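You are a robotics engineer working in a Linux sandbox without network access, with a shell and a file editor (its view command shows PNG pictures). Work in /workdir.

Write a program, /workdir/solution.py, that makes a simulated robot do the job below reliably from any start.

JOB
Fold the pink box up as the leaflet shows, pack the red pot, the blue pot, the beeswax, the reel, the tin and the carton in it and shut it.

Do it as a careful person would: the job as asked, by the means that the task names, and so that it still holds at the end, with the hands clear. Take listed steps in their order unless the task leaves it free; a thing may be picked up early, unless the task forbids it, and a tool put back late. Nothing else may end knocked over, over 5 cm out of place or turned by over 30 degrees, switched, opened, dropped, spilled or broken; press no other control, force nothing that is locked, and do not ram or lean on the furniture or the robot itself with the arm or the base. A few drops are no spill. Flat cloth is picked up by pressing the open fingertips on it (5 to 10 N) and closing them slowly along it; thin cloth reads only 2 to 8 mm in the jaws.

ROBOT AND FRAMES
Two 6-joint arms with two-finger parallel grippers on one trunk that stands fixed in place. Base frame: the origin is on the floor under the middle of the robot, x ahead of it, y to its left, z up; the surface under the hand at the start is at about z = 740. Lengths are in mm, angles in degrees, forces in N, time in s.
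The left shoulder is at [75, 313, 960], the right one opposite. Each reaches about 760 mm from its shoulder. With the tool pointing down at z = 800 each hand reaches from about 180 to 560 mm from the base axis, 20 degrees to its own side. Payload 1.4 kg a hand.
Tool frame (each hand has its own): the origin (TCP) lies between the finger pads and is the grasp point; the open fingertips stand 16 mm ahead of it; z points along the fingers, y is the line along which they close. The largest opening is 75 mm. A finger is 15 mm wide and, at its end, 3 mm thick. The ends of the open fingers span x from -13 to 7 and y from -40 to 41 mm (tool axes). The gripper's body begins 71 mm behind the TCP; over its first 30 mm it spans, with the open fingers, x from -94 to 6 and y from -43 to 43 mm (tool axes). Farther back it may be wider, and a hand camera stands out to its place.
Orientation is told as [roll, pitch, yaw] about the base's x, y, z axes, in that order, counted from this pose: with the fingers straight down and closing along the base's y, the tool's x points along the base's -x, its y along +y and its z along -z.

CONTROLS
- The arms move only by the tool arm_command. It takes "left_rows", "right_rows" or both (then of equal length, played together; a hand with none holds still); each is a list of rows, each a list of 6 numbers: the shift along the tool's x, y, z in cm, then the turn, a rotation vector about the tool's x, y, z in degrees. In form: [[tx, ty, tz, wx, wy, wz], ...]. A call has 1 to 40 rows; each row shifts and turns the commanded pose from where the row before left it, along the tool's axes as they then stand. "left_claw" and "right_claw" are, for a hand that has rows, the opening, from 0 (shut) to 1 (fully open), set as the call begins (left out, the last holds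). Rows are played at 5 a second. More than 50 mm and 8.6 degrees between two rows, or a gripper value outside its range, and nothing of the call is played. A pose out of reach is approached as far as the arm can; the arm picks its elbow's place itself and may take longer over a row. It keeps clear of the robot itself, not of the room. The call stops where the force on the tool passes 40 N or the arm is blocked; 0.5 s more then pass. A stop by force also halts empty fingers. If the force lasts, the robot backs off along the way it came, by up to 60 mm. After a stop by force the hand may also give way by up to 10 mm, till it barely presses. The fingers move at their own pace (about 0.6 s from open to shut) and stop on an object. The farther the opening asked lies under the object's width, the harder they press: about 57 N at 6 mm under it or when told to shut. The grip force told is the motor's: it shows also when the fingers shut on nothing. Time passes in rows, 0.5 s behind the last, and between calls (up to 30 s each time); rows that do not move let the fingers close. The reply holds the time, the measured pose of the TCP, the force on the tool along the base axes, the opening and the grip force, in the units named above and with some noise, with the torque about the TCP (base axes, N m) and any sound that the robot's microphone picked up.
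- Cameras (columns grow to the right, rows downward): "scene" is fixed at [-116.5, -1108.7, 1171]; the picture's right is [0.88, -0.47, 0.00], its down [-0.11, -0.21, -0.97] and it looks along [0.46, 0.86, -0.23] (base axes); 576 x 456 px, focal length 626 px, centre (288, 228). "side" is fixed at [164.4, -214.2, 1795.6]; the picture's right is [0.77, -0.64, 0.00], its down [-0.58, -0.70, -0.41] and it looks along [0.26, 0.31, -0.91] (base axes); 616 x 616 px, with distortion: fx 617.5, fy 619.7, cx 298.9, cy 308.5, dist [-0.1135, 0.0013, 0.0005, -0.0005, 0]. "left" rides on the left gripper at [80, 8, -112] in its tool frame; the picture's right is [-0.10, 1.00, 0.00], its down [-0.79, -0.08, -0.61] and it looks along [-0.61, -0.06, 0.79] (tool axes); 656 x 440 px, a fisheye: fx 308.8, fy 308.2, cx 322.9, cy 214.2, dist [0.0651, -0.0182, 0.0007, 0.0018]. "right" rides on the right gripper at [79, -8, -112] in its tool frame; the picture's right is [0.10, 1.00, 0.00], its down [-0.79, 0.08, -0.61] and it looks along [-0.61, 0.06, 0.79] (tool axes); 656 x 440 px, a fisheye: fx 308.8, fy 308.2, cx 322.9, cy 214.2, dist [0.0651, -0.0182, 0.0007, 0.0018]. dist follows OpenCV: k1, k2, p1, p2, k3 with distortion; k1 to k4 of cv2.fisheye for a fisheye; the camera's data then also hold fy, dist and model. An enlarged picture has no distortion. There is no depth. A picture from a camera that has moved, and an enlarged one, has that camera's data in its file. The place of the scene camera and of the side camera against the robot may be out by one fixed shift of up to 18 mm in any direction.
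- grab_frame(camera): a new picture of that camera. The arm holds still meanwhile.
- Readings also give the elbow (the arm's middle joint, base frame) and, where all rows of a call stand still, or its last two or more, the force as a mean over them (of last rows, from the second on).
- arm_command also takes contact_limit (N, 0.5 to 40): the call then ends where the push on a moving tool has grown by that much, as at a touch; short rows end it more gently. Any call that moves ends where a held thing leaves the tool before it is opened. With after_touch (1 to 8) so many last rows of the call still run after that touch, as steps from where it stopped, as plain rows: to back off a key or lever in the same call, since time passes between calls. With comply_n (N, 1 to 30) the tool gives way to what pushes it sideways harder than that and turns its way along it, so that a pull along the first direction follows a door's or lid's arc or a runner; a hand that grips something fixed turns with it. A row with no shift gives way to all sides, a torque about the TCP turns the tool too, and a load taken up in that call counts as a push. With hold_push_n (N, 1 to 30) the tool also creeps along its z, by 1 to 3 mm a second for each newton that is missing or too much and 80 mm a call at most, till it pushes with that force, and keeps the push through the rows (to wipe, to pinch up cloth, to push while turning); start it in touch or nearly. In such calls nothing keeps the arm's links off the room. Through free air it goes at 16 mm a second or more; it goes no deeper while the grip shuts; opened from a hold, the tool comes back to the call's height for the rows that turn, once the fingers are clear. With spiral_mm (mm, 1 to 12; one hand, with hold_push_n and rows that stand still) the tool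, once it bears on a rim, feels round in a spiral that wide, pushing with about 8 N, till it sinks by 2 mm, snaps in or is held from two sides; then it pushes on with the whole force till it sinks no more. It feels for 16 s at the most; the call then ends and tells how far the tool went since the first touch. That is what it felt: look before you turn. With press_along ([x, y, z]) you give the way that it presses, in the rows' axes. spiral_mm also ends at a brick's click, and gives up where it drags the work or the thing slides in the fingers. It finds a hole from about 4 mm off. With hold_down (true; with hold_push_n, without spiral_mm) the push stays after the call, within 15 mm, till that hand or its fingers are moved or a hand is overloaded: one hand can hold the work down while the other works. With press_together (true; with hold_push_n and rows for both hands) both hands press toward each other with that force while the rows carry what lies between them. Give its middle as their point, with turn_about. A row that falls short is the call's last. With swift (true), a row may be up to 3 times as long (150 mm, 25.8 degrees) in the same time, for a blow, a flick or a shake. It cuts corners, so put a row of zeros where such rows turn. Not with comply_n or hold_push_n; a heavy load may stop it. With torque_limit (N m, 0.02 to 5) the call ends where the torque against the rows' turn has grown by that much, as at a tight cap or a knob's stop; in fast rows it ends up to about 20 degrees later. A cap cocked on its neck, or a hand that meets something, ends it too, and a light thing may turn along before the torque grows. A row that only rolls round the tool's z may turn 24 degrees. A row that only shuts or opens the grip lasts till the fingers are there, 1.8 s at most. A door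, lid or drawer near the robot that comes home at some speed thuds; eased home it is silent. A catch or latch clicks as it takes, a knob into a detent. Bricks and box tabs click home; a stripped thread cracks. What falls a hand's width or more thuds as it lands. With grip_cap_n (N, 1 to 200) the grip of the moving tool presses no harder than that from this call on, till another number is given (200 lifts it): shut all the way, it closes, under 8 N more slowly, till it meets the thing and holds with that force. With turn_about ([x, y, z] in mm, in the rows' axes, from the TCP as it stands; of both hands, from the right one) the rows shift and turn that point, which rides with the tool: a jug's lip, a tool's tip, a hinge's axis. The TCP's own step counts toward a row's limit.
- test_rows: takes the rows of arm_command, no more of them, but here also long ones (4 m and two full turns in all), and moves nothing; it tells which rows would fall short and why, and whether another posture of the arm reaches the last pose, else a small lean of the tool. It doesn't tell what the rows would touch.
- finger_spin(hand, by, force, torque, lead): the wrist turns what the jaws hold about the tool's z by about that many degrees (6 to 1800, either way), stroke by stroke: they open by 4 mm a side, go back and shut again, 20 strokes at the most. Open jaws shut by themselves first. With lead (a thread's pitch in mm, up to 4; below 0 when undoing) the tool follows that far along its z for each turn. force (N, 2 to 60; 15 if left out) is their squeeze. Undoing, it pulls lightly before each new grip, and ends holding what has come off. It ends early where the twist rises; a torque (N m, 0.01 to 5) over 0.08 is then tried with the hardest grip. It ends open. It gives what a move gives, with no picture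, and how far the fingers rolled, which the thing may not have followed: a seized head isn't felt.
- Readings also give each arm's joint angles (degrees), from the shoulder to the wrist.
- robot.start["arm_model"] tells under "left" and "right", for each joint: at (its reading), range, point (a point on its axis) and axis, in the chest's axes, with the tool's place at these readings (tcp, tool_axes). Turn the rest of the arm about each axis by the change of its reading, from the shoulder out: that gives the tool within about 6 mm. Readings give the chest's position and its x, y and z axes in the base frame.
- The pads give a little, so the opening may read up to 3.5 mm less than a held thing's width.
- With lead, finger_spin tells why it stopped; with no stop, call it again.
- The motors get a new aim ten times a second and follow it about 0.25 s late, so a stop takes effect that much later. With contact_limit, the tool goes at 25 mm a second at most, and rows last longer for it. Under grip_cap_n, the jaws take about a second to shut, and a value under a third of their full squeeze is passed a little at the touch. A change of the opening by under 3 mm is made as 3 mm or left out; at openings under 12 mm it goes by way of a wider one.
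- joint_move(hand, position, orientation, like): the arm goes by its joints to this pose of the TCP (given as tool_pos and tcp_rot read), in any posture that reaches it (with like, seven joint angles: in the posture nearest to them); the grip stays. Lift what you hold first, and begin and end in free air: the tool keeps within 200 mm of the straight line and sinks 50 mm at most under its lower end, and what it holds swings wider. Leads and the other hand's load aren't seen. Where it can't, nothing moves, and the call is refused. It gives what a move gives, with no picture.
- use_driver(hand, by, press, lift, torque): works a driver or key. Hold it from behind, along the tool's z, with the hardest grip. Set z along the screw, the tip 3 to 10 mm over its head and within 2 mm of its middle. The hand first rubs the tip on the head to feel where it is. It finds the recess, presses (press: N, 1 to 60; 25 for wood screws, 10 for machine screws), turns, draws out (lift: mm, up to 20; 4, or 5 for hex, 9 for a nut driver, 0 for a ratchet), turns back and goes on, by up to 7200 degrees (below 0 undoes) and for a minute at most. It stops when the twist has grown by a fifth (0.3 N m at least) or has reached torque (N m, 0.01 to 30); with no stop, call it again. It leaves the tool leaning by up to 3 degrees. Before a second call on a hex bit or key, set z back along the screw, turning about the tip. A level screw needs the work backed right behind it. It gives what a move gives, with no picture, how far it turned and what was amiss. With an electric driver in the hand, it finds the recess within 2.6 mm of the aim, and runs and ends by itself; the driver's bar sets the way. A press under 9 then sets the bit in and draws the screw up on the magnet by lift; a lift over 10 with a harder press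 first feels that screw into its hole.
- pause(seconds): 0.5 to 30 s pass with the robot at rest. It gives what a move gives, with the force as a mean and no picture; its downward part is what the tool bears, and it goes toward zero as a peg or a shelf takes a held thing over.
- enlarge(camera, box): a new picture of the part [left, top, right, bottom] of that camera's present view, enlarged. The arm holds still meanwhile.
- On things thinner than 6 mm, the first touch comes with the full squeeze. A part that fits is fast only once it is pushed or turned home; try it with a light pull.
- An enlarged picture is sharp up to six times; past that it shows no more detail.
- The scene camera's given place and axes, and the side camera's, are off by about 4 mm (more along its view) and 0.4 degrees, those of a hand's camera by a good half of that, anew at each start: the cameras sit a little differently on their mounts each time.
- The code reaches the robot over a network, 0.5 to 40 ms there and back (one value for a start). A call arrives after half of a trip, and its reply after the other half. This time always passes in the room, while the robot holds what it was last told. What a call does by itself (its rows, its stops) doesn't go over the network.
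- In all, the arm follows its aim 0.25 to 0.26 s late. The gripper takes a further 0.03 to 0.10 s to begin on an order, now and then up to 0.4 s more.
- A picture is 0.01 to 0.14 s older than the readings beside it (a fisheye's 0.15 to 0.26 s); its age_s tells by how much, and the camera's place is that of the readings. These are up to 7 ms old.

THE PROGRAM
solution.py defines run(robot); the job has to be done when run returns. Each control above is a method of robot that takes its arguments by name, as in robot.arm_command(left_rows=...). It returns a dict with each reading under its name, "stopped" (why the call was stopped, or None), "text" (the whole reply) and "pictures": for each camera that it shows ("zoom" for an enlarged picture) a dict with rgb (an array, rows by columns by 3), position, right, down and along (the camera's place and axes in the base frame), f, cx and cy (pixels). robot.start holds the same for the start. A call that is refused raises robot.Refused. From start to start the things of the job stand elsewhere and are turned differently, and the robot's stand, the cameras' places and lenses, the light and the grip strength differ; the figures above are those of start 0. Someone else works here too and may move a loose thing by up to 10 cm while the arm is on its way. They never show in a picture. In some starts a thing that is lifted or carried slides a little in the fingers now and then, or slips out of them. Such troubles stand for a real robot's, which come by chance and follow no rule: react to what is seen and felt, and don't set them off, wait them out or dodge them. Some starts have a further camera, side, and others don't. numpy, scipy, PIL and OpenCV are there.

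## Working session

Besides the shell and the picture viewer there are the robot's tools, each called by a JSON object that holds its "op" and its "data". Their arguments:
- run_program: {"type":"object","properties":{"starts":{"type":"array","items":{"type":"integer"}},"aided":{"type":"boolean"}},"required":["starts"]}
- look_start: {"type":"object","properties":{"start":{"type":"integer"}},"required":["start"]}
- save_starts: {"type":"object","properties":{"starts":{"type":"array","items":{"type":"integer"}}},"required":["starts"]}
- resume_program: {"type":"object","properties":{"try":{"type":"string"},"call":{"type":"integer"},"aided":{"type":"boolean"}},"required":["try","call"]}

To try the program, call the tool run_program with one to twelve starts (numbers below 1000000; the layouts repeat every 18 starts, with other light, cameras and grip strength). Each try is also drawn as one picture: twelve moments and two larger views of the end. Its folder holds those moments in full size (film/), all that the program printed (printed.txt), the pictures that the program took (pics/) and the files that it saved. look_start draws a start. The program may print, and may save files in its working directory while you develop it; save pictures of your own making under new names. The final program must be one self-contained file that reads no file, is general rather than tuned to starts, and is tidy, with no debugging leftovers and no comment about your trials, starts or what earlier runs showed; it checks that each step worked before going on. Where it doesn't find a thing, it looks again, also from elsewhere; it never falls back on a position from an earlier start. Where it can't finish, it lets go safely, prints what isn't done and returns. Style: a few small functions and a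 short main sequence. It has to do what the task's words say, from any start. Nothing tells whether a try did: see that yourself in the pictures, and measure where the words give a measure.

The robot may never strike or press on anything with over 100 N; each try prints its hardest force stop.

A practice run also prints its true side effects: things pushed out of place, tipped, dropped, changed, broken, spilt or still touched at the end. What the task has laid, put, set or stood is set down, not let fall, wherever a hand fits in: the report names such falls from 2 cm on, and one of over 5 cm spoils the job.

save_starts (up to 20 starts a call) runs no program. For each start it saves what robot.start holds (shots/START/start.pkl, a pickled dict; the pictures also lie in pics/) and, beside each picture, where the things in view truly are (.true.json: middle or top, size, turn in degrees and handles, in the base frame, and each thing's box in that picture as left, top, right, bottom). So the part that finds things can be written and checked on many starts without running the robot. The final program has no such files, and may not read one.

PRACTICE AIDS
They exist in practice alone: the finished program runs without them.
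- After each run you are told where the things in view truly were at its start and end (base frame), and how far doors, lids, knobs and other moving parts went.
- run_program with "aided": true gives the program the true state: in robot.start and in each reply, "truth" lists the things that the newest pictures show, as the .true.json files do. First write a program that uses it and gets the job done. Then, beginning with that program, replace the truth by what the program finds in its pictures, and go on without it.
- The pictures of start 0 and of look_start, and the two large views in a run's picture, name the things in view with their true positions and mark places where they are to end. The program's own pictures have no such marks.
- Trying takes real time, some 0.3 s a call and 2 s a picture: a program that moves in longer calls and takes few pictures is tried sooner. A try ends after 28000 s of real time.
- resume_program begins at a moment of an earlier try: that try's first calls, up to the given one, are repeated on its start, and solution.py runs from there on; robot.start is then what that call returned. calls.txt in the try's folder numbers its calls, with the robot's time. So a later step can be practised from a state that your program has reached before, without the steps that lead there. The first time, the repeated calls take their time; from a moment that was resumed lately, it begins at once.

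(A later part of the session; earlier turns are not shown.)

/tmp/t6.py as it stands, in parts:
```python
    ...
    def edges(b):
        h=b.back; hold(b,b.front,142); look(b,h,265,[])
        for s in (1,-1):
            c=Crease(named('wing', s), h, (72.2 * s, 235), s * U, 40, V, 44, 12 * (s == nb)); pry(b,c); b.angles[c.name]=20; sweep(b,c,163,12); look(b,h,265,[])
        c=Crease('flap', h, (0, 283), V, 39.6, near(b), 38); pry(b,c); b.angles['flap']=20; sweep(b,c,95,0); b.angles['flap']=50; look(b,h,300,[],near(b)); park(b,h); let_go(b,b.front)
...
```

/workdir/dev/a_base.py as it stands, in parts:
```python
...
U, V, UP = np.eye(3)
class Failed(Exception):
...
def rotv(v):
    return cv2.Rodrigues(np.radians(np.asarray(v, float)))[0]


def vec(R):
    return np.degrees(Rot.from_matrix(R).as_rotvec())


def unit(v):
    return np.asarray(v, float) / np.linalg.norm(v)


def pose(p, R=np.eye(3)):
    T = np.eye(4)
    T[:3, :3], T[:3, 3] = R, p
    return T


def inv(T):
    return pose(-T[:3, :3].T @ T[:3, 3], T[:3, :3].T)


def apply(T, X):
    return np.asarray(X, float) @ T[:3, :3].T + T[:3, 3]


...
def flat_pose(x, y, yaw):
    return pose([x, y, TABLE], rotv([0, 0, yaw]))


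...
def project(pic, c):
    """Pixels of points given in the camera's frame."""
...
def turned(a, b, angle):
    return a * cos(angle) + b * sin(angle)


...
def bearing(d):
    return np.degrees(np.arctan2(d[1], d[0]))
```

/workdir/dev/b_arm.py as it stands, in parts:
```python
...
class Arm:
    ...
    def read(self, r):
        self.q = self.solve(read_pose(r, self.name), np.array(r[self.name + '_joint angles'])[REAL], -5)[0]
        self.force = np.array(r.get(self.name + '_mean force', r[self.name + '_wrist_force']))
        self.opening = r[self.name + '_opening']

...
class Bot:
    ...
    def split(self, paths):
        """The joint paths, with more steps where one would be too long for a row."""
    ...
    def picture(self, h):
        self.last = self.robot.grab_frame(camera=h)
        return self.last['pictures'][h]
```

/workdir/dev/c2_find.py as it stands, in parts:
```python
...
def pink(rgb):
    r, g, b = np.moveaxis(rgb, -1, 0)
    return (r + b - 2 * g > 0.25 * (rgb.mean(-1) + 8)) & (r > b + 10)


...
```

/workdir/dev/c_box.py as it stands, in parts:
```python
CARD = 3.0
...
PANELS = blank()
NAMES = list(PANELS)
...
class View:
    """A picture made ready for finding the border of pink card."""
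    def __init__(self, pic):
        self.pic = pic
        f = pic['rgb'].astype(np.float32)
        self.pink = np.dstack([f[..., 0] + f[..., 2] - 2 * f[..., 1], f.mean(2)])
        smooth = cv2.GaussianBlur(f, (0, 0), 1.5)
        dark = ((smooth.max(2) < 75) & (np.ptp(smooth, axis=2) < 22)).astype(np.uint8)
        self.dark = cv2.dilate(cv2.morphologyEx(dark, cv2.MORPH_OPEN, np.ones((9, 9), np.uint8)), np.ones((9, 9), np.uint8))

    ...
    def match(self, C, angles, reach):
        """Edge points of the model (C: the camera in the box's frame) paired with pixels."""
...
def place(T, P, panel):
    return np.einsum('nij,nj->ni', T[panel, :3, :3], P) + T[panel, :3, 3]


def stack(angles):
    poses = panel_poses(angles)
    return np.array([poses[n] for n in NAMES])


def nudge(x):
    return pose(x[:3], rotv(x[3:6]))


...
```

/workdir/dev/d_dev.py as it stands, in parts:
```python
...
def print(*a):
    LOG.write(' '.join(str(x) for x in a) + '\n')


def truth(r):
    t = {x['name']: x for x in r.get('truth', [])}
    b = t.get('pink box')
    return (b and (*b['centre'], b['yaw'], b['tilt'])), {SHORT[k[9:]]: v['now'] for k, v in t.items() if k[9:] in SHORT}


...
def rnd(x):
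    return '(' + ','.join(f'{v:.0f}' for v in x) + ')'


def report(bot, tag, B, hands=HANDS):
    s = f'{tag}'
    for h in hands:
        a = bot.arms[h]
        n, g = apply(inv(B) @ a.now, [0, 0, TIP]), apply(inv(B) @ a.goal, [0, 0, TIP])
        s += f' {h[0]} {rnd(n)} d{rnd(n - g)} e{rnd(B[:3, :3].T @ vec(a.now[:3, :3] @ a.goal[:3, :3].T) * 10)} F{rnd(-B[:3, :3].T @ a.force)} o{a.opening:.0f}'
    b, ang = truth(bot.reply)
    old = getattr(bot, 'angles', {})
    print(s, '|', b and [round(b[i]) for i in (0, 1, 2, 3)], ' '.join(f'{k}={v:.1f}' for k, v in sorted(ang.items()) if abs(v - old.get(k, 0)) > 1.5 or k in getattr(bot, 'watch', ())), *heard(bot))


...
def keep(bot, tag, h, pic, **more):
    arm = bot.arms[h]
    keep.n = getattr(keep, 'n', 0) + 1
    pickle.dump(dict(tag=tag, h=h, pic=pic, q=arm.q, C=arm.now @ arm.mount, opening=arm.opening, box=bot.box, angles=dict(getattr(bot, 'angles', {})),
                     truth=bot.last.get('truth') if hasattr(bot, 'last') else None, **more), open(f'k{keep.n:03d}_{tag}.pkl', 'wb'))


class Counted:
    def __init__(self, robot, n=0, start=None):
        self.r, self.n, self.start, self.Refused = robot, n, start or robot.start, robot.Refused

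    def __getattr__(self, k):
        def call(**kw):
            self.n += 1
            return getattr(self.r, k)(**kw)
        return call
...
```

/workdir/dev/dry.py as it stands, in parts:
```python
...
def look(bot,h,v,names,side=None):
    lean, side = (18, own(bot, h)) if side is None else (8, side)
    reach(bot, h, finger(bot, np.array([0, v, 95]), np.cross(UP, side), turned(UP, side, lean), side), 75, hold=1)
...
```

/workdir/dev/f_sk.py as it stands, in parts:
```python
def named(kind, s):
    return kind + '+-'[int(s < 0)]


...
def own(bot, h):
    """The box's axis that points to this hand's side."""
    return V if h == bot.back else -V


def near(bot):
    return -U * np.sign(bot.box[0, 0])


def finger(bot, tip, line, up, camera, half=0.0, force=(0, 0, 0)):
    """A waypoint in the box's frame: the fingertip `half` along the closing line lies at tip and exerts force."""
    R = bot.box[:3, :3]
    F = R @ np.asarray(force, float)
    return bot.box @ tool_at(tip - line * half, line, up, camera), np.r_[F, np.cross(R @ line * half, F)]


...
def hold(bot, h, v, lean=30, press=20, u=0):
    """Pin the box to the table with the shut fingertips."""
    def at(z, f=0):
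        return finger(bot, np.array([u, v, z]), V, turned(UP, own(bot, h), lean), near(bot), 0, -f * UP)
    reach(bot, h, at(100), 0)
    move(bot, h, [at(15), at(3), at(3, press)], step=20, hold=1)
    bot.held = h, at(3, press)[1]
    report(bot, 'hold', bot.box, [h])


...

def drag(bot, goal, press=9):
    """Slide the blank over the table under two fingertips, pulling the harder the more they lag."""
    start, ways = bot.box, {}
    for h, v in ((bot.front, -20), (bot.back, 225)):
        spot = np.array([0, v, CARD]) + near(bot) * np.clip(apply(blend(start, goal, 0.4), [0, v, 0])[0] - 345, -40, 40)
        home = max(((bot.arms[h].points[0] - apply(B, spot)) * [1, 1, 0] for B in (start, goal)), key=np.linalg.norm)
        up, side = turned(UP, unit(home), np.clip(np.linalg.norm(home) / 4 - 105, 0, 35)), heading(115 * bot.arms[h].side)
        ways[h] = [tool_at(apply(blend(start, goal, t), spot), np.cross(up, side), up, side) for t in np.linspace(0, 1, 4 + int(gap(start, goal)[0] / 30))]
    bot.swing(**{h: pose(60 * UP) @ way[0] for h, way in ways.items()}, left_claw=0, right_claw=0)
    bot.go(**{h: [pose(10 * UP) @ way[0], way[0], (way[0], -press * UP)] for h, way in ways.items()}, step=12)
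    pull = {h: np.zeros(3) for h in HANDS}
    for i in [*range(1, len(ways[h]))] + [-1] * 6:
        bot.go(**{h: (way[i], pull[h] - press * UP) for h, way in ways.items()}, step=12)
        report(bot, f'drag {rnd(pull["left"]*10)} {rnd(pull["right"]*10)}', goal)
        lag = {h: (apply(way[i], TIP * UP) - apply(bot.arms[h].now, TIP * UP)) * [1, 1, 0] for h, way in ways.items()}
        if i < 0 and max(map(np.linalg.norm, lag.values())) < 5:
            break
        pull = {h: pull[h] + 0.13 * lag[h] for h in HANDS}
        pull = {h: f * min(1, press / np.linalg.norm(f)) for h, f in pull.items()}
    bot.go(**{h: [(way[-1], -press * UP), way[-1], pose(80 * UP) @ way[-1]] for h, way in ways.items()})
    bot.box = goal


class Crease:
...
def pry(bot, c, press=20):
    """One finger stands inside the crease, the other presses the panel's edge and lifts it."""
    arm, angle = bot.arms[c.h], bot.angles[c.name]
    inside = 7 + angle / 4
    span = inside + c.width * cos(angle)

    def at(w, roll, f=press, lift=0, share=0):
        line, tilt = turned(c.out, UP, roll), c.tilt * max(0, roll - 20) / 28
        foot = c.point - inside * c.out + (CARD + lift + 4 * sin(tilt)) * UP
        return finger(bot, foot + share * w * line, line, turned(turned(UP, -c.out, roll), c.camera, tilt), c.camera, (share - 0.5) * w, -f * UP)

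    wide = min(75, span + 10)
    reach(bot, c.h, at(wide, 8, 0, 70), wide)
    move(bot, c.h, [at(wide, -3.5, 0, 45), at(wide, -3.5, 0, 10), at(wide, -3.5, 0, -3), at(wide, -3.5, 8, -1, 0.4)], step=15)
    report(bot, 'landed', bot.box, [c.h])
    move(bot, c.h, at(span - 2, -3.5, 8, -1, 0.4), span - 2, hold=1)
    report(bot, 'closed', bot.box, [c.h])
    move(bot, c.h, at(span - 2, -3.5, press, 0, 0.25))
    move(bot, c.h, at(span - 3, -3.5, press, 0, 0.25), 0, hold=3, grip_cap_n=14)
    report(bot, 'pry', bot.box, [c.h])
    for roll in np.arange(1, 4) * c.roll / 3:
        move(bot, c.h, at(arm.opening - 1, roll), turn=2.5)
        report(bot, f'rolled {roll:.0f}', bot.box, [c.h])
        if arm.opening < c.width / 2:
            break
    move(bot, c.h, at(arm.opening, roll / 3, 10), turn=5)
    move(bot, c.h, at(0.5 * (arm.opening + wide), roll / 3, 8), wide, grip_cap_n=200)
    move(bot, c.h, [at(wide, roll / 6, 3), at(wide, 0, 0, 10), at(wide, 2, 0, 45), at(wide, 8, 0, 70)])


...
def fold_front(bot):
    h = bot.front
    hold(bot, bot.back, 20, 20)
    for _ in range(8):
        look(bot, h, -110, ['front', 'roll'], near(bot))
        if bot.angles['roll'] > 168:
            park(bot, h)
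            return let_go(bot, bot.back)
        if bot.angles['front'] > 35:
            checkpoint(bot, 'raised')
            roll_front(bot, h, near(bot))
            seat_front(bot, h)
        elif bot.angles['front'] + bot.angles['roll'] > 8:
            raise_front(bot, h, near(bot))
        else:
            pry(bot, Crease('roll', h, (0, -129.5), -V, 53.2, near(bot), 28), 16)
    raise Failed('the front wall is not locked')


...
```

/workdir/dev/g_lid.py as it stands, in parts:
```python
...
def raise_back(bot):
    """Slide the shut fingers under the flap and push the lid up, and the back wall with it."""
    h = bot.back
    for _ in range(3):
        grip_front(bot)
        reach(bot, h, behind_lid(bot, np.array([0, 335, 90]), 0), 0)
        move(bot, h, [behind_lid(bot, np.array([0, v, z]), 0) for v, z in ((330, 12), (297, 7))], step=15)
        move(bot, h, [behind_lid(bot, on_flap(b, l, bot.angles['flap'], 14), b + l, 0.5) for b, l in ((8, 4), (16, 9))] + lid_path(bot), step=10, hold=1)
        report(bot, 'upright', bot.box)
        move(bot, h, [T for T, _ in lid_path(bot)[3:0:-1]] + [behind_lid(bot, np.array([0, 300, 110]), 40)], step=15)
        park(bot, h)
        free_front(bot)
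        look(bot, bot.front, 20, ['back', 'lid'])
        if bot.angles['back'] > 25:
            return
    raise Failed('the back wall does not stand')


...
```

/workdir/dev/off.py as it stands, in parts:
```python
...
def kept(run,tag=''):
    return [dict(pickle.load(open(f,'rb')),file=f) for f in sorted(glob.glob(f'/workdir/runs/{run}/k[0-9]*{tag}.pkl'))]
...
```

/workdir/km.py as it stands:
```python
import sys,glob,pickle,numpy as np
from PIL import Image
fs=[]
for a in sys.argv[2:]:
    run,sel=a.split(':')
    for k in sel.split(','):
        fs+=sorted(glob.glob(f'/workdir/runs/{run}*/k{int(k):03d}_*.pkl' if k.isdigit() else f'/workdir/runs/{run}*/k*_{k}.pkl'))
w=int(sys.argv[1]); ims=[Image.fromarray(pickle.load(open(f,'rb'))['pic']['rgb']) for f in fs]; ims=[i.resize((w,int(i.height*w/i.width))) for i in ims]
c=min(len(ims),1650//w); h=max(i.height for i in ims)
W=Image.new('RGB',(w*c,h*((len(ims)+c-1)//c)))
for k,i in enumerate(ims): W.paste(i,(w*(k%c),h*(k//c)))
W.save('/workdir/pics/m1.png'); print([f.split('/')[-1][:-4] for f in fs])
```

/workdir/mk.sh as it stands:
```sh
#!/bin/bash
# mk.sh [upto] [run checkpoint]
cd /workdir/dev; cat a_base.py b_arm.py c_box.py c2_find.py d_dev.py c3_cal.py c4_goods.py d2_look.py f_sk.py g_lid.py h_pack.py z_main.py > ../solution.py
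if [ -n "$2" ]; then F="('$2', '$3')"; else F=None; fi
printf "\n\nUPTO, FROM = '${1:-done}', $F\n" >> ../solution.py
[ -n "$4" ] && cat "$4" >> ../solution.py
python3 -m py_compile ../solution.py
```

View /workdir/pics/m1.png

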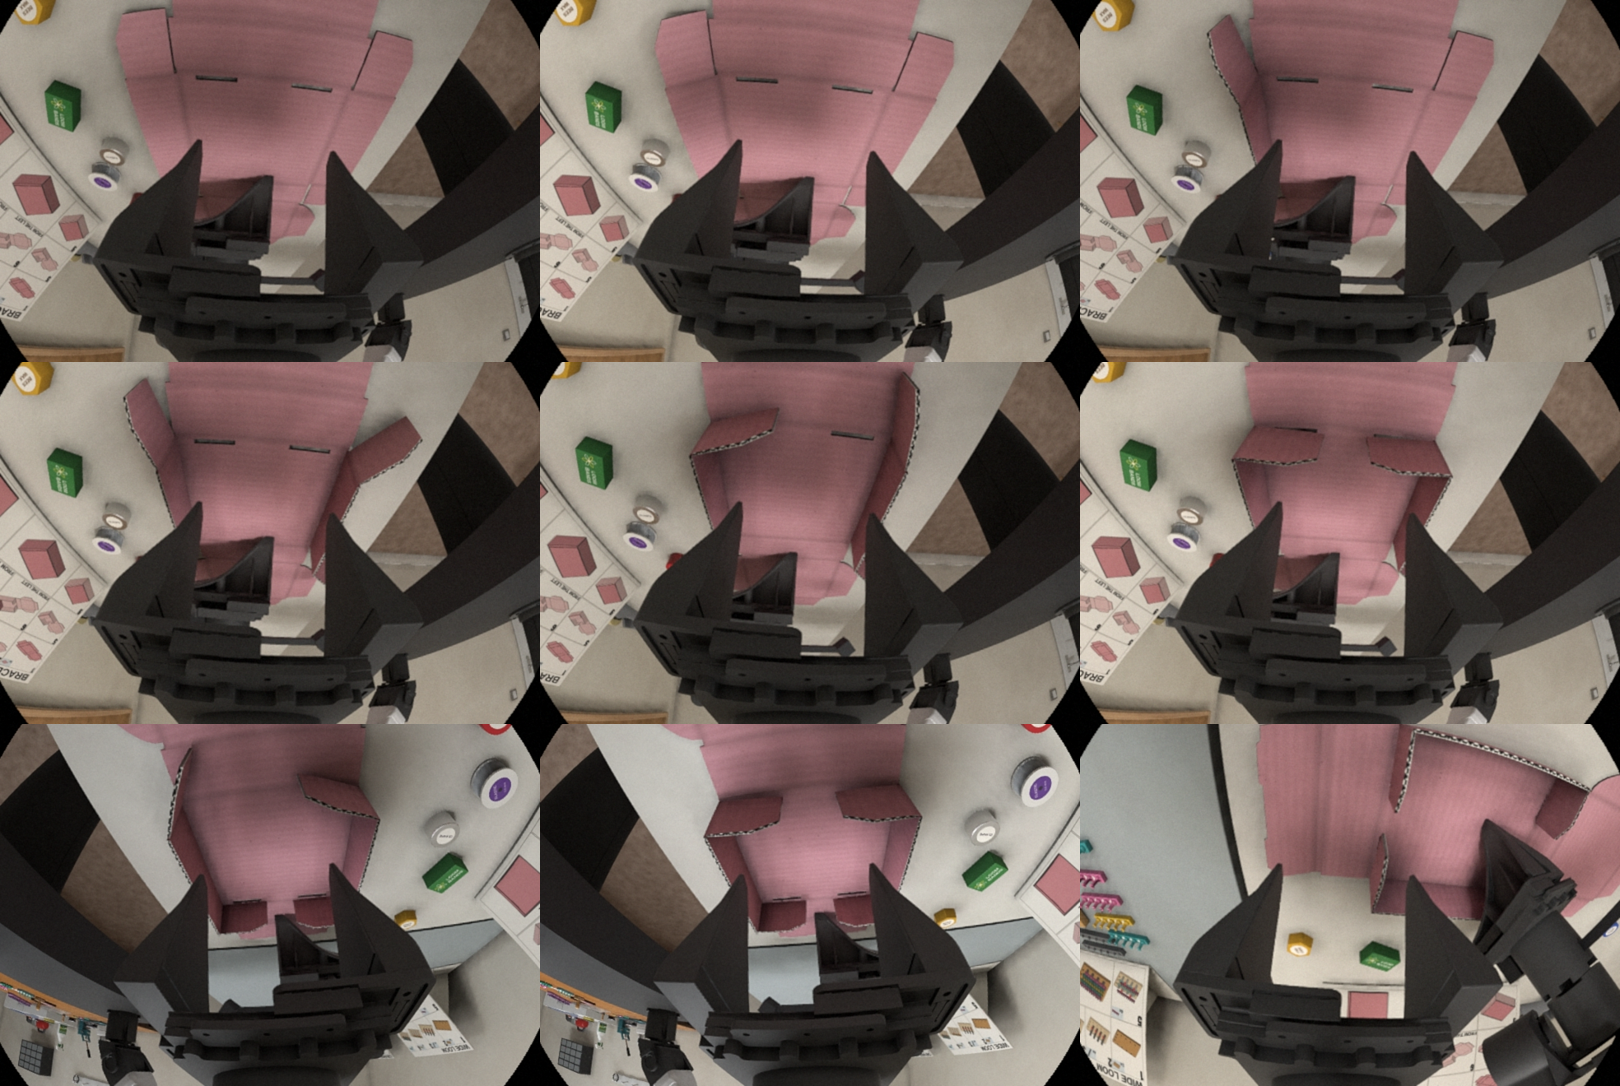

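```bash
cd /workdir; cat > dev/c5_fit.py <<'E'


SPANS = {'side': (-2, 110), 'fear': (-70, 130), 'bear': (-70, 130), 'wing': (-2, 125), 'flap': (-2, 110),
         'front': (-2, 100), 'roll': (-2, 185), 'back': (-2, 95), 'lid': (-10, 100)}


def rings(spacing=14):
    """The panels' outlines in short steps: each step's ends, its outward normal, whether it is a crease, and its panel's number."""
    out = []
    for i, (_, _, _, corners, creased) in enumerate(PANELS.values()):
        P = np.c_[corners, np.zeros(len(corners))]
        sign = np.sign(cv2.contourArea(np.float32(corners), True))
        for j, (a, b) in enumerate(zip(P, np.roll(P, -1, 0))):
            steps = np.linspace(a, b, 2 + int(np.linalg.norm(b - a) / spacing))
            out += [(p, q, sign * np.cross(unit(b - a), UP), j in creased, i) for p, q in zip(steps, steps[1:])]
    return map(np.array, zip(*out))


RING_A, RING_B, RING_N, RING_CREASE, RING_PANEL = rings()
MIDDLES = np.array([RING_A[RING_PANEL == i].mean(0) for i in range(len(NAMES))])


def render(pic, C, angles):
    """Where the camera at C, in the box's frame, would see pink; the card's cut edges aren't pink."""
    T, image = stack(angles), np.zeros(pic['rgb'].shape[:2], np.uint8)
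    middles = place(T, MIDDLES, np.arange(len(T)))
    eyes = np.einsum('nji,nj->ni', T[:, :3, :3], C[:3, 3] - T[:, :3, 3])
    corners = np.stack([place(inv(C) @ T, P, RING_PANEL) for P in (RING_A, RING_A + CARD * UP, RING_B + CARD * UP, RING_B)], 1)
    quads = np.int32(8 * np.clip(project(pic, corners) - 0.5, -3000, 3000))
    facing = ((eyes[RING_PANEL] - RING_A) * RING_N).sum(1) > 0
    for i in np.lexsort((-np.linalg.norm(middles - C[:3, 3], axis=1), middles[:, 2] > 6)):
        mine = RING_PANEL == i
        cv2.fillPoly(image, [quads[mine, int(eyes[i, 2] > CARD / 2)]], 1, shift=3)
        for value in (1, 0):
            cv2.fillPoly(image, list(quads[mine & facing & (RING_CREASE == value)]), value, shift=3)
    return image


def rough_fit(view, C, angles, groups):
    """The camera's pose against the box and the grouped angles that account best for the pink in the picture."""
    evidence = cv2.GaussianBlur(np.where(pink(view.smooth), 1, view.dark - 1.0).astype(np.float32), (0, 0), 1.2)
    score = lambda state: float(np.vdot(evidence, render(view.pic, *state)))
    slide = lambda state, x: (pose([x[0], x[1], 0], rotv([0, 0, x[2]])) @ state[0], state[1])
    state = C, dict(angles)
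    for steps in ((8, 4), (16, 4, 2, 1), (2, 1)):
        for group in groups:
            state = scan(score, state, group, steps[-1] == 4)
        for step in steps:
            for _ in range(12):
                best = max([state] + [slide(state, s * x) for x in np.diag([step, step, step / 2]) for s in (1, -1)], key=score)
                if best is state:
                    break
                state = best
    return (*state, score(state) / np.maximum(evidence, 0).sum())


def scan(score, state, group, wide):
    """The best angles for one or two creases that hang together."""
    spans = [SPANS[n.strip('+-')] for n in group]
    bent = lambda values: (state[0], {**state[1], **dict(zip(group, values))})
    if wide and len(group) > 1:
        state = max([state, *map(bent, product(*(np.arange(*span, step) for span, step in zip(spans, (5, 12)))))], key=score)
    for name, span in zip(group, spans):
        state = max([state] + [(state[0], {**state[1], name: a}) for a in np.arange(*span, 3.0)], key=score)
    return state


def fine_fit(view, C, angles, names):
    """Refine the camera's pose and the named angles on the card's edges."""
    def state(x):
        return pose(x[:3], rotv([0, 0, x[5]])) @ C @ nudge([0, 0, 0, *x[3:5], x[6]]), {**angles, **{n: angles[n] + a for n, a in zip(names, x[7:])}}
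    x, doubt = np.zeros(7 + len(names)), np.array([3, 3, 0.4, 0.08, 0.08, 2, 0.08] + [4] * len(names))
    for reach in (8, 5, 3, 3):
        m = view.match(*state(x), reach)
        misfit = lambda x: np.r_[view.misfit(state(x)[0], stack(state(x)[1]), m), x / doubt * 0.5]
        x = least_squares(misfit, x, loss='cauchy', f_scale=max(0.7, reach / 5), max_nfev=8).x
    return state(x)
E
python3 - <<'E'
p='/workdir/dev/c_box.py'; s=open(p).read()
s=s.replace("""        smooth = cv2.GaussianBlur(f, (0, 0), 1.5)
        dark = ((smooth.max(2) < 75) & (np.ptp(smooth, axis=2) < 22))""","""        self.smooth = cv2.GaussianBlur(f, (0, 0), 1.5)
        dark = ((self.smooth.max(2) < 75) & (np.ptp(self.smooth, axis=2) < 22))""")
open(p,'w').write(s)
p='/workdir/dev/a_base.py'; s=open(p).read()
s="from itertools import product\n\n"+s
open(p,'w').write(s)
E
sed -i 's/c2_find.py d_dev.py/c2_find.py c5_fit.py d_dev.py/' mk.sh; ./mk.sh
cat > /tmp/w1.py <<'E'
exec(open('/workdir/dev/off.py').read())
import time
from PIL import Image
def groups_of(names):
    if 'roll' in names: return [('front','roll')]
    if 'lid' in names: return [('back','lid')]
    return [(n,) for n in names]
ims=[]
for k in kept(sys.argv[1],'look'):
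    i=int(k['file'].split('/')[-1][1:4])
    if len(sys.argv)>2 and i not in eval(sys.argv[2]): continue
    t0=time.time(); v=View(k['pic']); C=inv(k['box'])@k['C']
    C1,a,q=rough_fit(v,C,k['angles'],groups_of(k['names'])); t1=time.time()
    C2,a2=fine_fit(v,C1,a,k['names'])
    B=k['C']@inv(C2); tb=k['true_box']; c=apply(B,inv(C2)[:3,3]*0)
    print(i,f'q={q:.3f} {t1-t0:.1f}+{time.time()-t1:.1f}s',(inv(tb)@B)[:3,3].round(1),vec((inv(tb)@B)[:3,:3]).round(1),' '.join(f"{n}={a[n]:.0f}/{a2[n]:.1f}/{k['true'].get(n,np.nan):.1f}" for n in k['names']))
    r=render(k['pic'],C2,a2); im=k['pic']['rgb'].copy(); p=pink(v.smooth)
    im[(r==1)&~p&(v.dark==0)]=(0,0,255); im[(r==0)&p]=(255,255,0); ims.append(im)
ims=ims[:9]+[ims[0]*0]*(-len(ims[:9])%3)
Image.fromarray(np.vstack([np.hstack(ims[i:i+3]) for i in range(0,len(ims),3)])).resize((1620,362*len(ims)//3)).save('/workdir/pics/m1.png')
E
python3 /tmp/w1.py 069_start0 "[2,3,4,5,6,7,9,11,13,15,16,17,19,21,23]"
```

```text
2 q=0.952 1.4+0.2s [ 2.  -1.8  0.5] [ 0.  -0.  -0.2] side+=13/13.9/nan side-=-2/-0.1/0.2 fear+=-1/-0.1/nan fear-=-4/-0.9/nan
3 q=0.952 1.3+0.2s [ 2.2 -1.9  0.5] [ 0.1 -0.  -0.2] side+=34/32.7/28.7 side-=-2/-0.2/0.2 fear+=-7/-1.7/nan fear-=-7/-0.6/nan
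4 q=0.948 1.5+0.2s [ 1.6 -1.7  0.5] [ 0.  -0.   0.1] side+=82/83.4/83.4 side-=-2/-0.2/0.2 fear+=-13/-12.6/-12.7 fear-=-4/-0.5/nan
5 q=0.947 1.6+0.3s [ 2.  -1.8  1.7] [ 0.3 -0.2  0.5] side+=85/87.1/87.2 side-=-2/0.1/0.2 fear+=-19/-16.3/-16.3 fear-=-4/-0.6/nan
6 q=0.947 1.7+0.2s [ 2.4 -2.3  0.4] [-0. -0. -0.] side+=85/87.3/87.1 side-=7/13.8/14.0 fear+=-16/-16.2/-16.3 fear-=-4/-1.0/nan
7 q=0.936 1.6+0.2s [ 1.3 -0.8  0.9] [ 0.  -0.   0.9] side+=85/87.4/87.1 side-=91/90.3/89.9 fear+=-19/-16.2/nan fear-=-37/-39.7/-39.5
9 q=0.941 1.4+0.2s [ 2.8 -2.   0.3] [ 0.1 -0.5  0. ] side+=85/86.9/nan side-=91/90.1/nan fear+=71/73.1/73.1 fear-=11/10.4/10.2
11 q=0.940 1.4+0.2s [ 0.8  0.3 -0.7] [-0.1 -0.1  0.3] side+=85/85.1/nan side-=88/86.1/nan fear+=92/93.0/92.2 fear-=95/92.7/91.9
13 q=0.942 1.6+0.2s [4.2 0.3 0.1] [0.  0.  0.2] side+=88/87.1/nan side-=88/89.3/nan bear+=74/72.8/72.2 bear-=26/26.5/26.5
15 q=0.933 1.4+0.2s [ 2.9  0.8 -0.7] [0.1 0.1 0.2] side+=82/85.2/nan side-=91/86.7/nan bear+=89/92.1/92.0 bear-=95/92.1/91.9
16 q=0.928 1.5+0.3s [-0.8  0.9  1.5] [-0.4 -0.2 -0. ] front=1/-0.8/0.1 roll=-2/-0.3/nan
17 q=0.940 1.7+0.2s [ 0.   2.3 -0. ] [-0.1 -0.   0.1] front=1/-0.7/-0.0 roll=1/7.6/nan
19 q=0.939 1.8+0.2s [0.1 3.  0.2] [-0.1 -0.   0.1] front=-2/-0.9/-0.0 roll=22/16.9/nan
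21 q=0.942 1.7+0.3s [-1.   1.7 -0.2] [-0.1 -0.3  0.1] front=-2/-1.6/-0.0 roll=22/22.4/nan
23 q=0.926 1.7+0.2s [1.  2.3 0.1] [-0.1 -0.   0.1] front=1/-1.8/nan roll=37/28.7/nan
```

View /workdir/pics/m1.png

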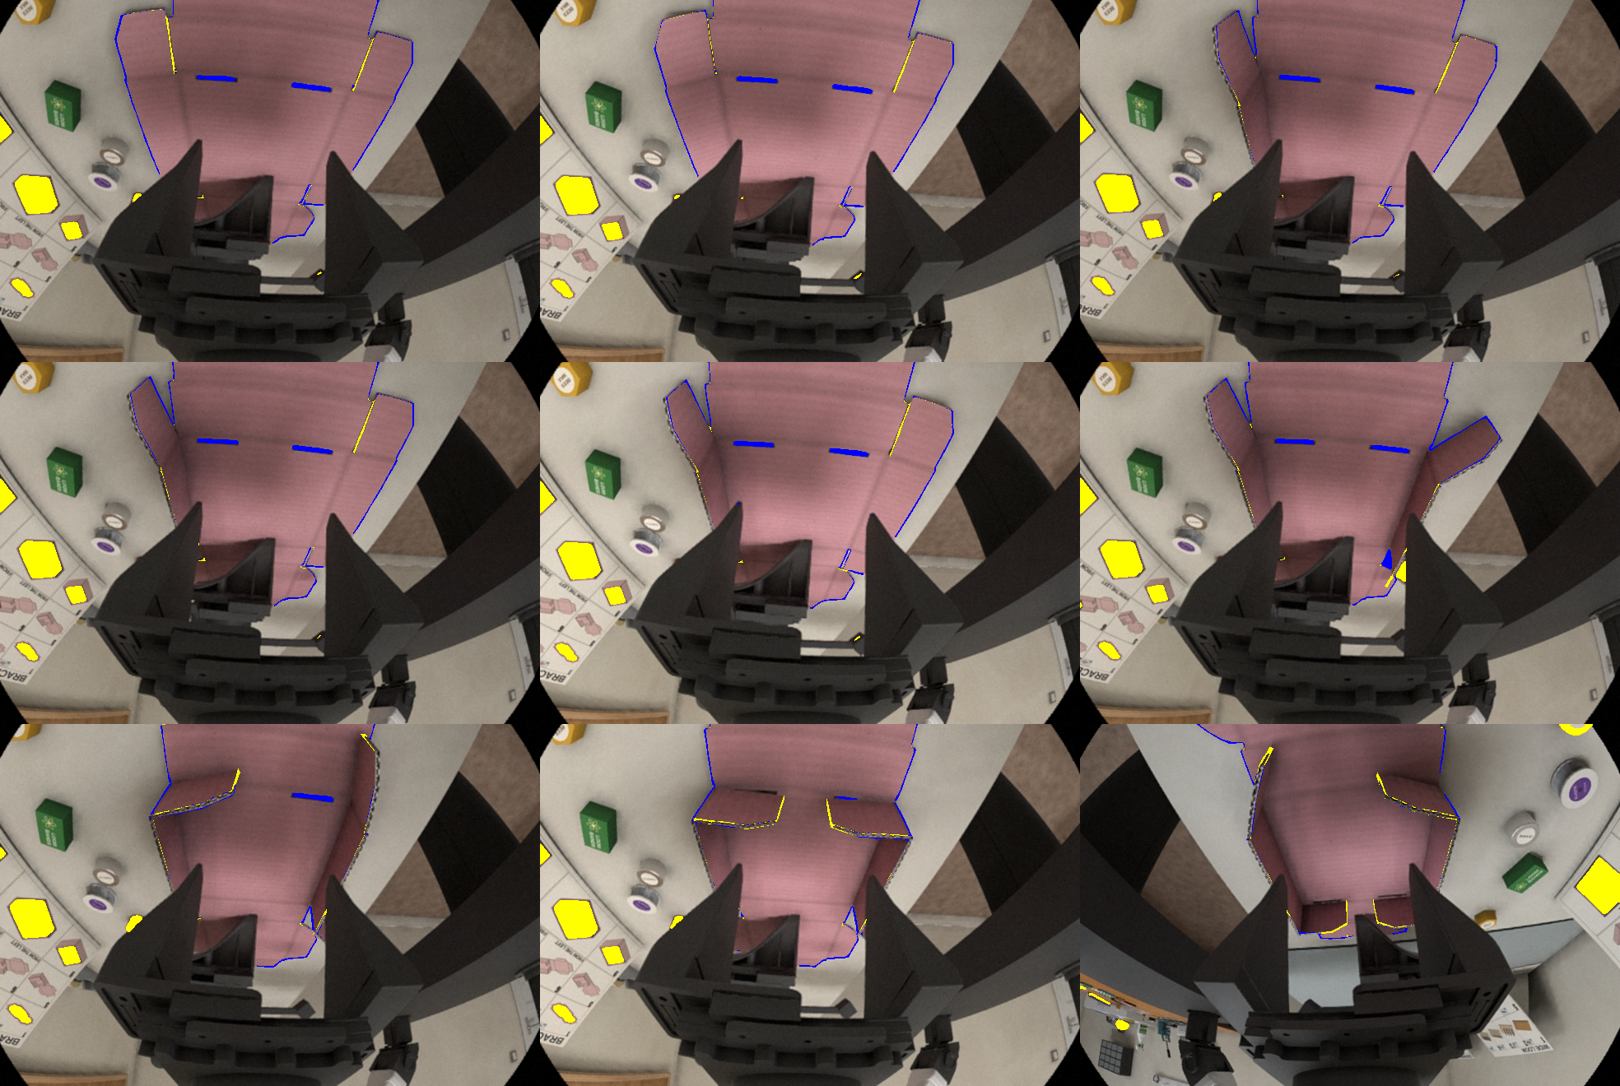

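```bash
cd /workdir; cat > dev/d2_look.py <<'E'


def true_spot(bot, good):
    for t in bot.last.get('truth', []):
        if t['name'] == good.name and hasattr(bot, 'delta'):
            return apply(bot.delta, t['centre']).round(1), t['yaw'], t.get('tilt')


def told(bot, names, wrong):
    b, a = truth(bot.last)[0], dict(bot.robot.seen)
    if 'top' in a and 'inner' in a:
        a['roll'] = a['top'] + a['inner']
    print('   look', keep.n, f"t={bot.reply['time_s']:.0f} wrong={wrong:.3f}", rnd([*bot.box[:2, 3], bearing(bot.box[:, 0])]), b and rnd(b), ' '.join(f'{n}={bot.angles[n]:.1f}/{a.get(n, np.nan):.0f}' for n in names))
E
python3 - <<'E'
p='/workdir/dev/c5_fit.py'; s=open(p).read()
s=s.replace("np.where(pink(view.smooth), 1,","np.where(pink(view.pic['rgb'].astype(np.float32)), 1,")
s=s.replace("    return (*state, score(state) / np.maximum(evidence, 0).sum())","    drawn = evidence[render(view.pic, *state) > 0]\n    return (*state, (np.sum(drawn < -0.5) + 500) / (np.sum(drawn > 0.5) + 500))")
s=s.replace('that account best for the pink in the picture."""','that account best for the pink in the picture, and the share left wrong."""')
open(p,'w').write(s)
p='/workdir/dev/d_dev.py'; s=open(p).read()
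s=s.replace("        self.r, self.n,","        self.seen = {}\n        self.r, self.n,")
s=s.replace("            return getattr(self.r, k)(**kw)","            r = getattr(self.r, k)(**kw)\n            self.seen.update(truth(r)[1])\n            return r")
s=s.replace("old = getattr(bot, 'angles', {})","old, bot.told = getattr(bot, 'told', {}), {**getattr(bot, 'told', {}), **ang}")
open(p,'w').write(s)
p='/workdir/dev/f_sk.py'; s=open(p).read()
s=s.replace('''def drag(bot''','''def look(bot, h, v, groups, side=None):
    """Look at the box from over the place v along it, and note its pose and the angles of the creases named."""
    lean, side = (18, own(bot, h)) if side is None else (8, side)
    names = [n for group in groups for n in group.split()]
    for height in (95, 170):
        reach(bot, h, finger(bot, np.array([0, v, height]), np.cross(UP, side), turned(UP, side, lean), side), 75, hold=2)
        view, eye = View(bot.picture(h)), bot.arms[h].eye()
        keep(bot, 'look', h, view.pic, names=names, groups=groups)
        C, angles, wrong = rough_fit(view, inv(bot.box) @ eye, bot.angles, [group.split() for group in groups])
        if wrong < 0.08:
            C, bot.angles = fine_fit(view, C, angles, names)
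            B = eye @ inv(C)
            bot.box = flat_pose(*B[:2, 3], bearing(B[:, 0]))
            told(bot, names, wrong)
            return
    raise Failed('the box does not look as it should')


def drag(bot''')
s=s.replace("look(bot, h, -110, ['front', 'roll'], near(bot))","look(bot, h, -120, ['front roll'], near(bot))")
s=s.replace("""[at(wide, -3.5, 0, 45), at(wide, -3.5, 0, 10), at(wide, -3.5, 0, -3), at(wide, -3.5, 8, -1, 0.4)], step=15)""","""[at(wide, -3.5, 0, z) for z in (45, 12, 7, 3, 0, -3)] + [at(wide, -3.5, 8, -1, 0.4)], step=15)""")
s=s.replace("[at(15), at(3), at(3, press)], step=20","[at(15), at(9), at(5), at(2), at(3, press)], step=20")
open(p,'w').write(s)
p='/workdir/dev/g_lid.py'; s=open(p).read()
s=s.replace("['back', 'lid']","['back lid']")
open(p,'w').write(s)
E
sed -i 's/bot.reply\[.text.\].splitlines() if .*/bot.reply["text"].splitlines() if "hear" in l or "click" in l]/' dev/d_dev.py
./mk.sh done 069 bears
```

```text
(no output)
```

{"op": "resume_program", "data": {"try": "069_start0", "call": 261, "aided": true}}

```text
start 0: the program ran to its end; ended at 912 s after 240 calls; force stops 1, the hardest at 40 N; side effects: kit bands is still touched; picture: runs/070_start0/film.png
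truly, at the start (base frame, mm): pink box middle [386.0, -24.0, 741.0], turned 5.0 degrees; red pot middle [537.0, 235.0, 751.0], turned -177.0 degrees; pink box inside top [386.0, -22.0, 743.0], turned 5.0 degrees; blue pot middle [512.0, 352.0, 751.0], turned 20.0 degrees; beeswax middle [591.0, -194.0, 749.0], turned 19.0 degrees; reel middle [608.0, 58.0, 750.0], turned 126.0 degrees; tin middle [535.0, 51.0, 749.0], turned -180.0 degrees; carton middle [607.0, -77.0, 750.0], turned 64.0 degrees; purple t-shirt middle [447.0, 669.0, 765.0], its own corners (two of the hem, then the upper outer ends) [[380.0, 667.0, 742.0], [446.0, 644.0, 767.0], [424.0, 749.0, 741.0], [426.0, 591.0, 741.0]], the middle of its top edge [517.0, 741.0, 741.0], 20% lying open; teal peg bar middle [436.0, -528.0, 753.0], turned -87.0 degrees; pink peg bar middle [486.0, -532.0, 753.0], turned 88.0 degrees; pink box lid flap middle [360.0, 277.0, 741.0], turned to 0.0 degrees (shut 90.0, open 0.0); pink peg bar middle [536.0, -528.0, 753.0], turned -89.0 degrees; pink box inner wall middle [400.0, -183.0, 741.0], turned to 0.0 degrees (shut 90.0, open 0.0); pink box left front ear middle [295.0, -139.0, 741.0], turned to -0.0 degrees (shut 90.0, open 0.0); pink box wall top middle [398.0, -156.0, 741.0], turned to -0.0 degrees (shut 90.0, open 0.0)
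truly, at the end (base frame, mm): pink box middle [336.0, -91.0, 741.0], turned -26.0 degrees; red pot middle [375.0, -91.0, 762.0], turned 55.0 degrees; blue pot middle [359.0, -156.0, 754.0], turned -80.0 degrees; beeswax middle [591.0, -194.0, 749.0], turned 19.0 degrees; reel middle [494.0, -150.0, 750.0], turned 103.0 degrees; tin middle [567.0, -3.0, 749.0], turned 176.0 degrees; carton middle [610.0, -78.0, 751.0], turned 65.0 degrees; pink box right lid wing middle [492.0, 65.0, 760.0], turned to 95.0 degrees (shut 90.0, open 0.0); pink box right back ear middle [424.0, -48.0, 773.0], turned to 91.8 degrees (shut 90.0, open 0.0); pink box right side middle [412.0, -129.0, 764.0], turned to 69.4 degrees (shut 90.0, open 0.0); box leaflet middle [809.0, 51.0, 873.0], turned -89.0 degrees; pink box back wall middle [383.0, 3.0, 741.0], turned to 0.0 degrees (shut 90.0, open 0.0); pink box lid middle [428.0, 94.0, 741.0], turned to -0.0 degrees (shut 90.0, open 0.0); pink box right front ear middle [350.0, -195.0, 774.0], turned to 73.4 degrees (shut 90.0, open 0.0); pink box lid flap middle [467.0, 174.0, 756.0], turned to 47.3 degrees (shut 90.0, open 0.0); pink box left back ear middle [326.0, 0.0, 766.0], turned to 91.4 degrees (shut 90.0, open 0.0)
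truly, parts that move: pink box lid flap turns from 90 (shut) to 0 (open) degrees: 0 at the start, 0 to 97.4 on the way, 47.3 at the end; pink box inner wall turns from 90 (shut) to 0 (open) degrees: 0 at the start, 0 to 108.2 on the way, 50.5 at the end; pink box left front ear turns from 90 (shut) to 0 (open) degrees: -0 at the start, -77.6 to 172.1 on the way, 89.4 at the end; pink box wall top turns from 90 (shut) to 0 (open) degrees: -0 at the start, -0 to 97.3 on the way, 41.3 at the end; pink box lid turns from 90 (shut) to 0 (open) degrees: 0 at the start, -0.4 to 0.5 on the way, -0 at the end; pink box left lid wing turns from 90 (shut) to 0 (open) degrees: 0.9 at the start, 0.5 to 172 on the way, 95.5 at the end; pink box front wall turns from 90 (shut) to 0 (open) degrees: 0 at the start, -0.3 to 90.6 on the way, 40.3 at the end; pink box back wall turns from 90 (shut) to 0 (open) degrees: -0 at the start, -0.6 to 0.3 on the way, 0 at the end
```

```bash
cd /workdir; grep -E 'look|CHECK|FAIL|stop|^pry|^seat' runs/070_start0/log.txt | cut -c1-200
```

```text
   look 1 t=474 wrong=0.025 (387,-31,-0) (390,-34,741,0,0) front=-2.9/0 roll=5.2/nan
pry r (-3,-155,1) d(-3,-5,-0) e(-12,11,0) F(1,3,-17) o55 | [390, -34, 741, 0] 
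   look 2 t=496 wrong=0.024 (386,-31,-0) (390,-34,741,0,0) front=-2.6/-0 roll=10.1/8
pry r (-2,-155,1) d(-2,-6,-0) e(-12,11,-0) F(2,3,-18) o56 | [390, -34, 741, 0] 
   look 3 t=517 wrong=0.022 (386,-31,0) (390,-34,741,0,0) front=-3.0/-0 roll=15.9/14
   look 4 t=536 wrong=0.027 (387,-31,-0) (390,-34,741,0,0) front=34.0/38 roll=22.8/18
   look 5 t=554 wrong=0.029 (387,-31,-0) (390,-34,741,0,0) front=39.1/43 roll=21.7/17
CHECKPOINT raised 309 t=554
   stop: stopped in row 4 (right hand): the held thing left the tool; the commanded pose is now the measured one []
seated r (-7,-81,45) d(-7,-4,-6) e(-10,14,-1) F(1,1,-33) o60 | [390, -34, 741, 0] 
   look 6 t=599 wrong=0.018 (388,-33,-0) (390,-34,741,0,0) front=90.2/90 roll=183.2/177
CHECKPOINT tray 335 t=612
   look 7 t=625 wrong=0.017 (387,-32,-0) (389,-33,742,0,0) wing+=0.2/0 wing-=0.7/0
pry l (90,232,-1) d(3,-3,-3) e(-6,-10,-3) F(-2,-0,-19) o42 | [389, -33, 742, 0] 
   look 8 t=648 wrong=0.016 (389,-30,0) (390,-33,742,0,0) wing+=9.4/9 wing-=1.2/0
pry l (89,232,-1) d(3,-3,-3) e(-7,-9,-2) F(-3,1,-19) o44 | [389, -33, 742, 0] 
   look 9 t=671 wrong=0.016 (388,-30,0) (390,-33,742,0,0) wing+=25.9/25 wing-=0.8/0
   look 10 t=688 wrong=0.020 (393,-28,4) (394,-31,742,3,0) wing+=103.0/96 wing-=0.7/0
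pry l (-94,237,0) d(-7,2,-1) e(10,12,-0) F(2,2,-22) o38 | [395, -31, 742, 4] 
   stop: stopped in row 7 (left hand): the held thing left the tool; the commanded pose is now the measured one []
   look 11 t=718 wrong=0.015 (391,-28,4) (395,-31,741,4,0) wing+=95.7/96 wing-=18.2/17
   look 12 t=735 wrong=0.019 (390,-27,2) (392,-30,742,1,0) wing+=95.8/96 wing-=20.9/20
   look 13 t=753 wrong=0.021 (385,-27,-2) (387,-30,742,-3,0) wing+=96.2/96 wing-=95.9/96
CHECKPOINT wings 419 t=753
pry l (-2,300,-0) d(-2,2,-2) e(3,3,-2) F(-2,-2,-19) o40 | [387, -30, 742, -3] 
   look 14 t=783 wrong=0.013 (385,-29,-2) (387,-30,742,-3,0) flap=12.3/15
   look 15 t=794 wrong=0.015 (385,-29,-2) (387,-30,742,-3,0) flap=47.7/48
CHECKPOINT edges 445 t=805
FAILED the right hand does not reach [609. -71. 815.] (11, [ 19.  78.  19.  60.  68. -40.])
```

```bash
cd /workdir; sed -n '/CHECKPOINT raised/,/CHECKPOINT tray/p;/CHECKPOINT edges/,$p' runs/070_start0/log.txt | cut -c1-210; python3 km.py 400 070:item
```

```text
CHECKPOINT raised 309 t=554
touch r (-2,-162,44) d(-2,-2,-3) e(-4,4,-1) F(-3,1,2) o55 | [390, -34, 741, 0] front=41.9
up r (-1,-123,62) d(-1,-2,-4) e(-3,3,-1) F(-3,1,2) o55 | [390, -34, 741, 0] front=70.8
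up r (-1,-89,63) d(-1,-1,-3) e(-3,2,-2) F(-2,3,1) o55 | [390, -34, 741, 0] front=90.6 inner=18.3 top=9.1
up r (-1,-87,62) d(-1,-2,-2) e(-4,1,-2) F(1,3,-2) o55 | [390, -34, 741, 0] inner=20.5
up r (-1,-78,51) d(-1,-1,-2) e(4,5,-3) F(0,1,-8) o55 | [390, -34, 741, 0] inner=32.8 top=21.0
roll 90 w=55 r (-2,-69,34) d(-2,-2,-6) e(1,6,-3) F(-1,0,-4) o55 | [390, -34, 741, 0] fear+=93.8 top=53.8
roll 105 w=49 r (-1,-70,30) d(-1,-4,-5) e(-4,1,-1) F(-0,-0,-3) o50 | [390, -34, 741, 0] top=71.9
roll 120 w=42 r (-1,-73,25) d(-1,-6,-5) e(-10,5,-4) F(1,0,-3) o43 | [390, -34, 741, 0] side-=89.7 top=92.2
roll 135 w=35 r (-1,-70,19) d(-1,-3,-5) e(-1,5,-3) F(4,1,-3) o35 | [390, -34, 741, 0] fear+=90.2 fear-=90.2 front=88.4 inner=41.3 top=97.3
roll 150 w=27 r (-1,-73,14) d(-1,-3,-6) e(-3,7,-3) F(2,1,-3) o27 | [390, -34, 741, 0] inner=56.5
   stop: stopped in row 4 (right hand): the held thing left the tool; the commanded pose is now the measured one []
low r (-1,-74,13) d(0,-0,-0) e(-0,-1,-0) F(1,1,-0) o21 | [390, -34, 741, 0] inner=81.2 top=82.7
squeeze r (-0,-80,13) d(-0,-1,1) e(-2,2,1) F(-2,-2,-2) o9 | [390, -34, 741, 0] inner=108.0 top=72.2
open r (1,-74,16) d(1,0,2) e(0,-2,-3) F(1,1,0) o30 | [390, -34, 741, 0] top=69.7
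seated r (-7,-81,45) d(-7,-4,-6) e(-10,14,-1) F(1,1,-33) o60 | [390, -34, 741, 0] 
   look 6 t=599 wrong=0.018 (388,-33,-0) (390,-34,741,0,0) front=90.2/90 roll=183.2/177
CHECKPOINT tray 335 t=612
CHECKPOINT edges 445 t=805
   red pot 0.87 [564.26 129.46] 0.0 was [559.26 128.96] (array([567.1, 129.2, 751. ]), 172.0, 0)
took red pot left 161 25 l (176,163,4) d(1,-1,-1) e(1,-1,-1) F(2,-1,-1) o0 | [387, -30, 742, -3] flap=47.6
down False l (176,163,4) d(1,-1,-1) e(1,-1,-1) F(2,-1,-1) o0 | [387, -30, 742, -3] 
   red pot 0.81 [618.76 123.96] 0.0 was [564.26 129.46] (array([619.1, 123.1, 751. ]), 173.0, 0)
   red pot 0.89 [620.76 125.96] 0.0 was [618.76 123.96] (array([619.1, 123.1, 751. ]), 173.0, 0)
took red pot left 163 25 l (232,162,5) d(0,-1,-0) e(-1,-0,-2) F(1,0,-2) o36 | [387, -30, 742, -3] 
down True l (21,-153,16) d(14,-8,12) e(-22,-26,8) F(-1,0,-3) o36 | [346, -92, 789, -27] fear+=80.0 front=33.9 inner=55.5 side+=51.7 top=45.0
   blue pot 0.92 [505.5 354.5] 0.0 was [505.  352.5] (array([509.6, 353.3, 751. ]), 20.0, 0)
took blue pot left -173 25 l (109,388,3) d(1,0,-1) e(2,-1,-2) F(2,1,-1) o37 | [336, -90, 741, -26] front=40.4
down True l (5,-152,40) d(10,-18,35) e(-45,-26,-3) F(2,-2,-9) o37 | [335, -92, 742, -26] side+=56.9
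   blue pot 0.18 [ 354.94 -151.55] 0.0 was [ 414.44 -237.55] (array([ 355.6, -154.4,  754. ]), -80.0, 0)
   blue pot 0.10 [ 384.94 -138.05] 0.0 was [ 414.44 -237.55] (array([ 355.6, -154.4,  754. ]), -80.0, 0)
   blue pot 0.07 [ 356.44 -150.05] 0.0 was [ 414.44 -237.55] (array([ 355.6, -154.4,  754. ]), -80.0, 0)
   blue pot 0.93 [ 357.5 -157.5] 0.0 was [ 414.44 -237.55] (array([ 355.6, -154.4,  754. ]), -80.0, 0)
   reel 0.92 [605.   58.5] 0.0 was [607.5  62.5] (array([605. ,  59.1, 750. ]), 126.0, 0)
took reel left 157 32 l (218,95,5) d(-1,1,-0) e(3,0,2) F(3,-1,-1) o45 | [336, -91, 741, -26] top=41.3
down True l (114,-118,6) d(-2,-1,1) e(-0,1,-3) F(-1,0,-1) o45 | [336, -91, 741, -26] fear+=73.4 inner=50.5 side+=69.4
   carton 0.65 [611.5 -66. ] 66.0 was [605.  -72.5] (array([603.7, -75.9, 750. ]), 64.0, 0)
took carton right 246 32 r (230,-27,6) d(1,-1,1) e(-1,-3,-3) F(-4,-1,-2) o33 | [336, -91, 741, -26] 
FAILED the right hand does not reach [609. -71. 815.] (11, [ 19.  78.  19.  60.  68. -40.])
['k016_item', 'k017_item', 'k018_item', 'k019_item', 'k020_item', 'k021_item', 'k022_item', 'k025_item', 'k026_item']
```

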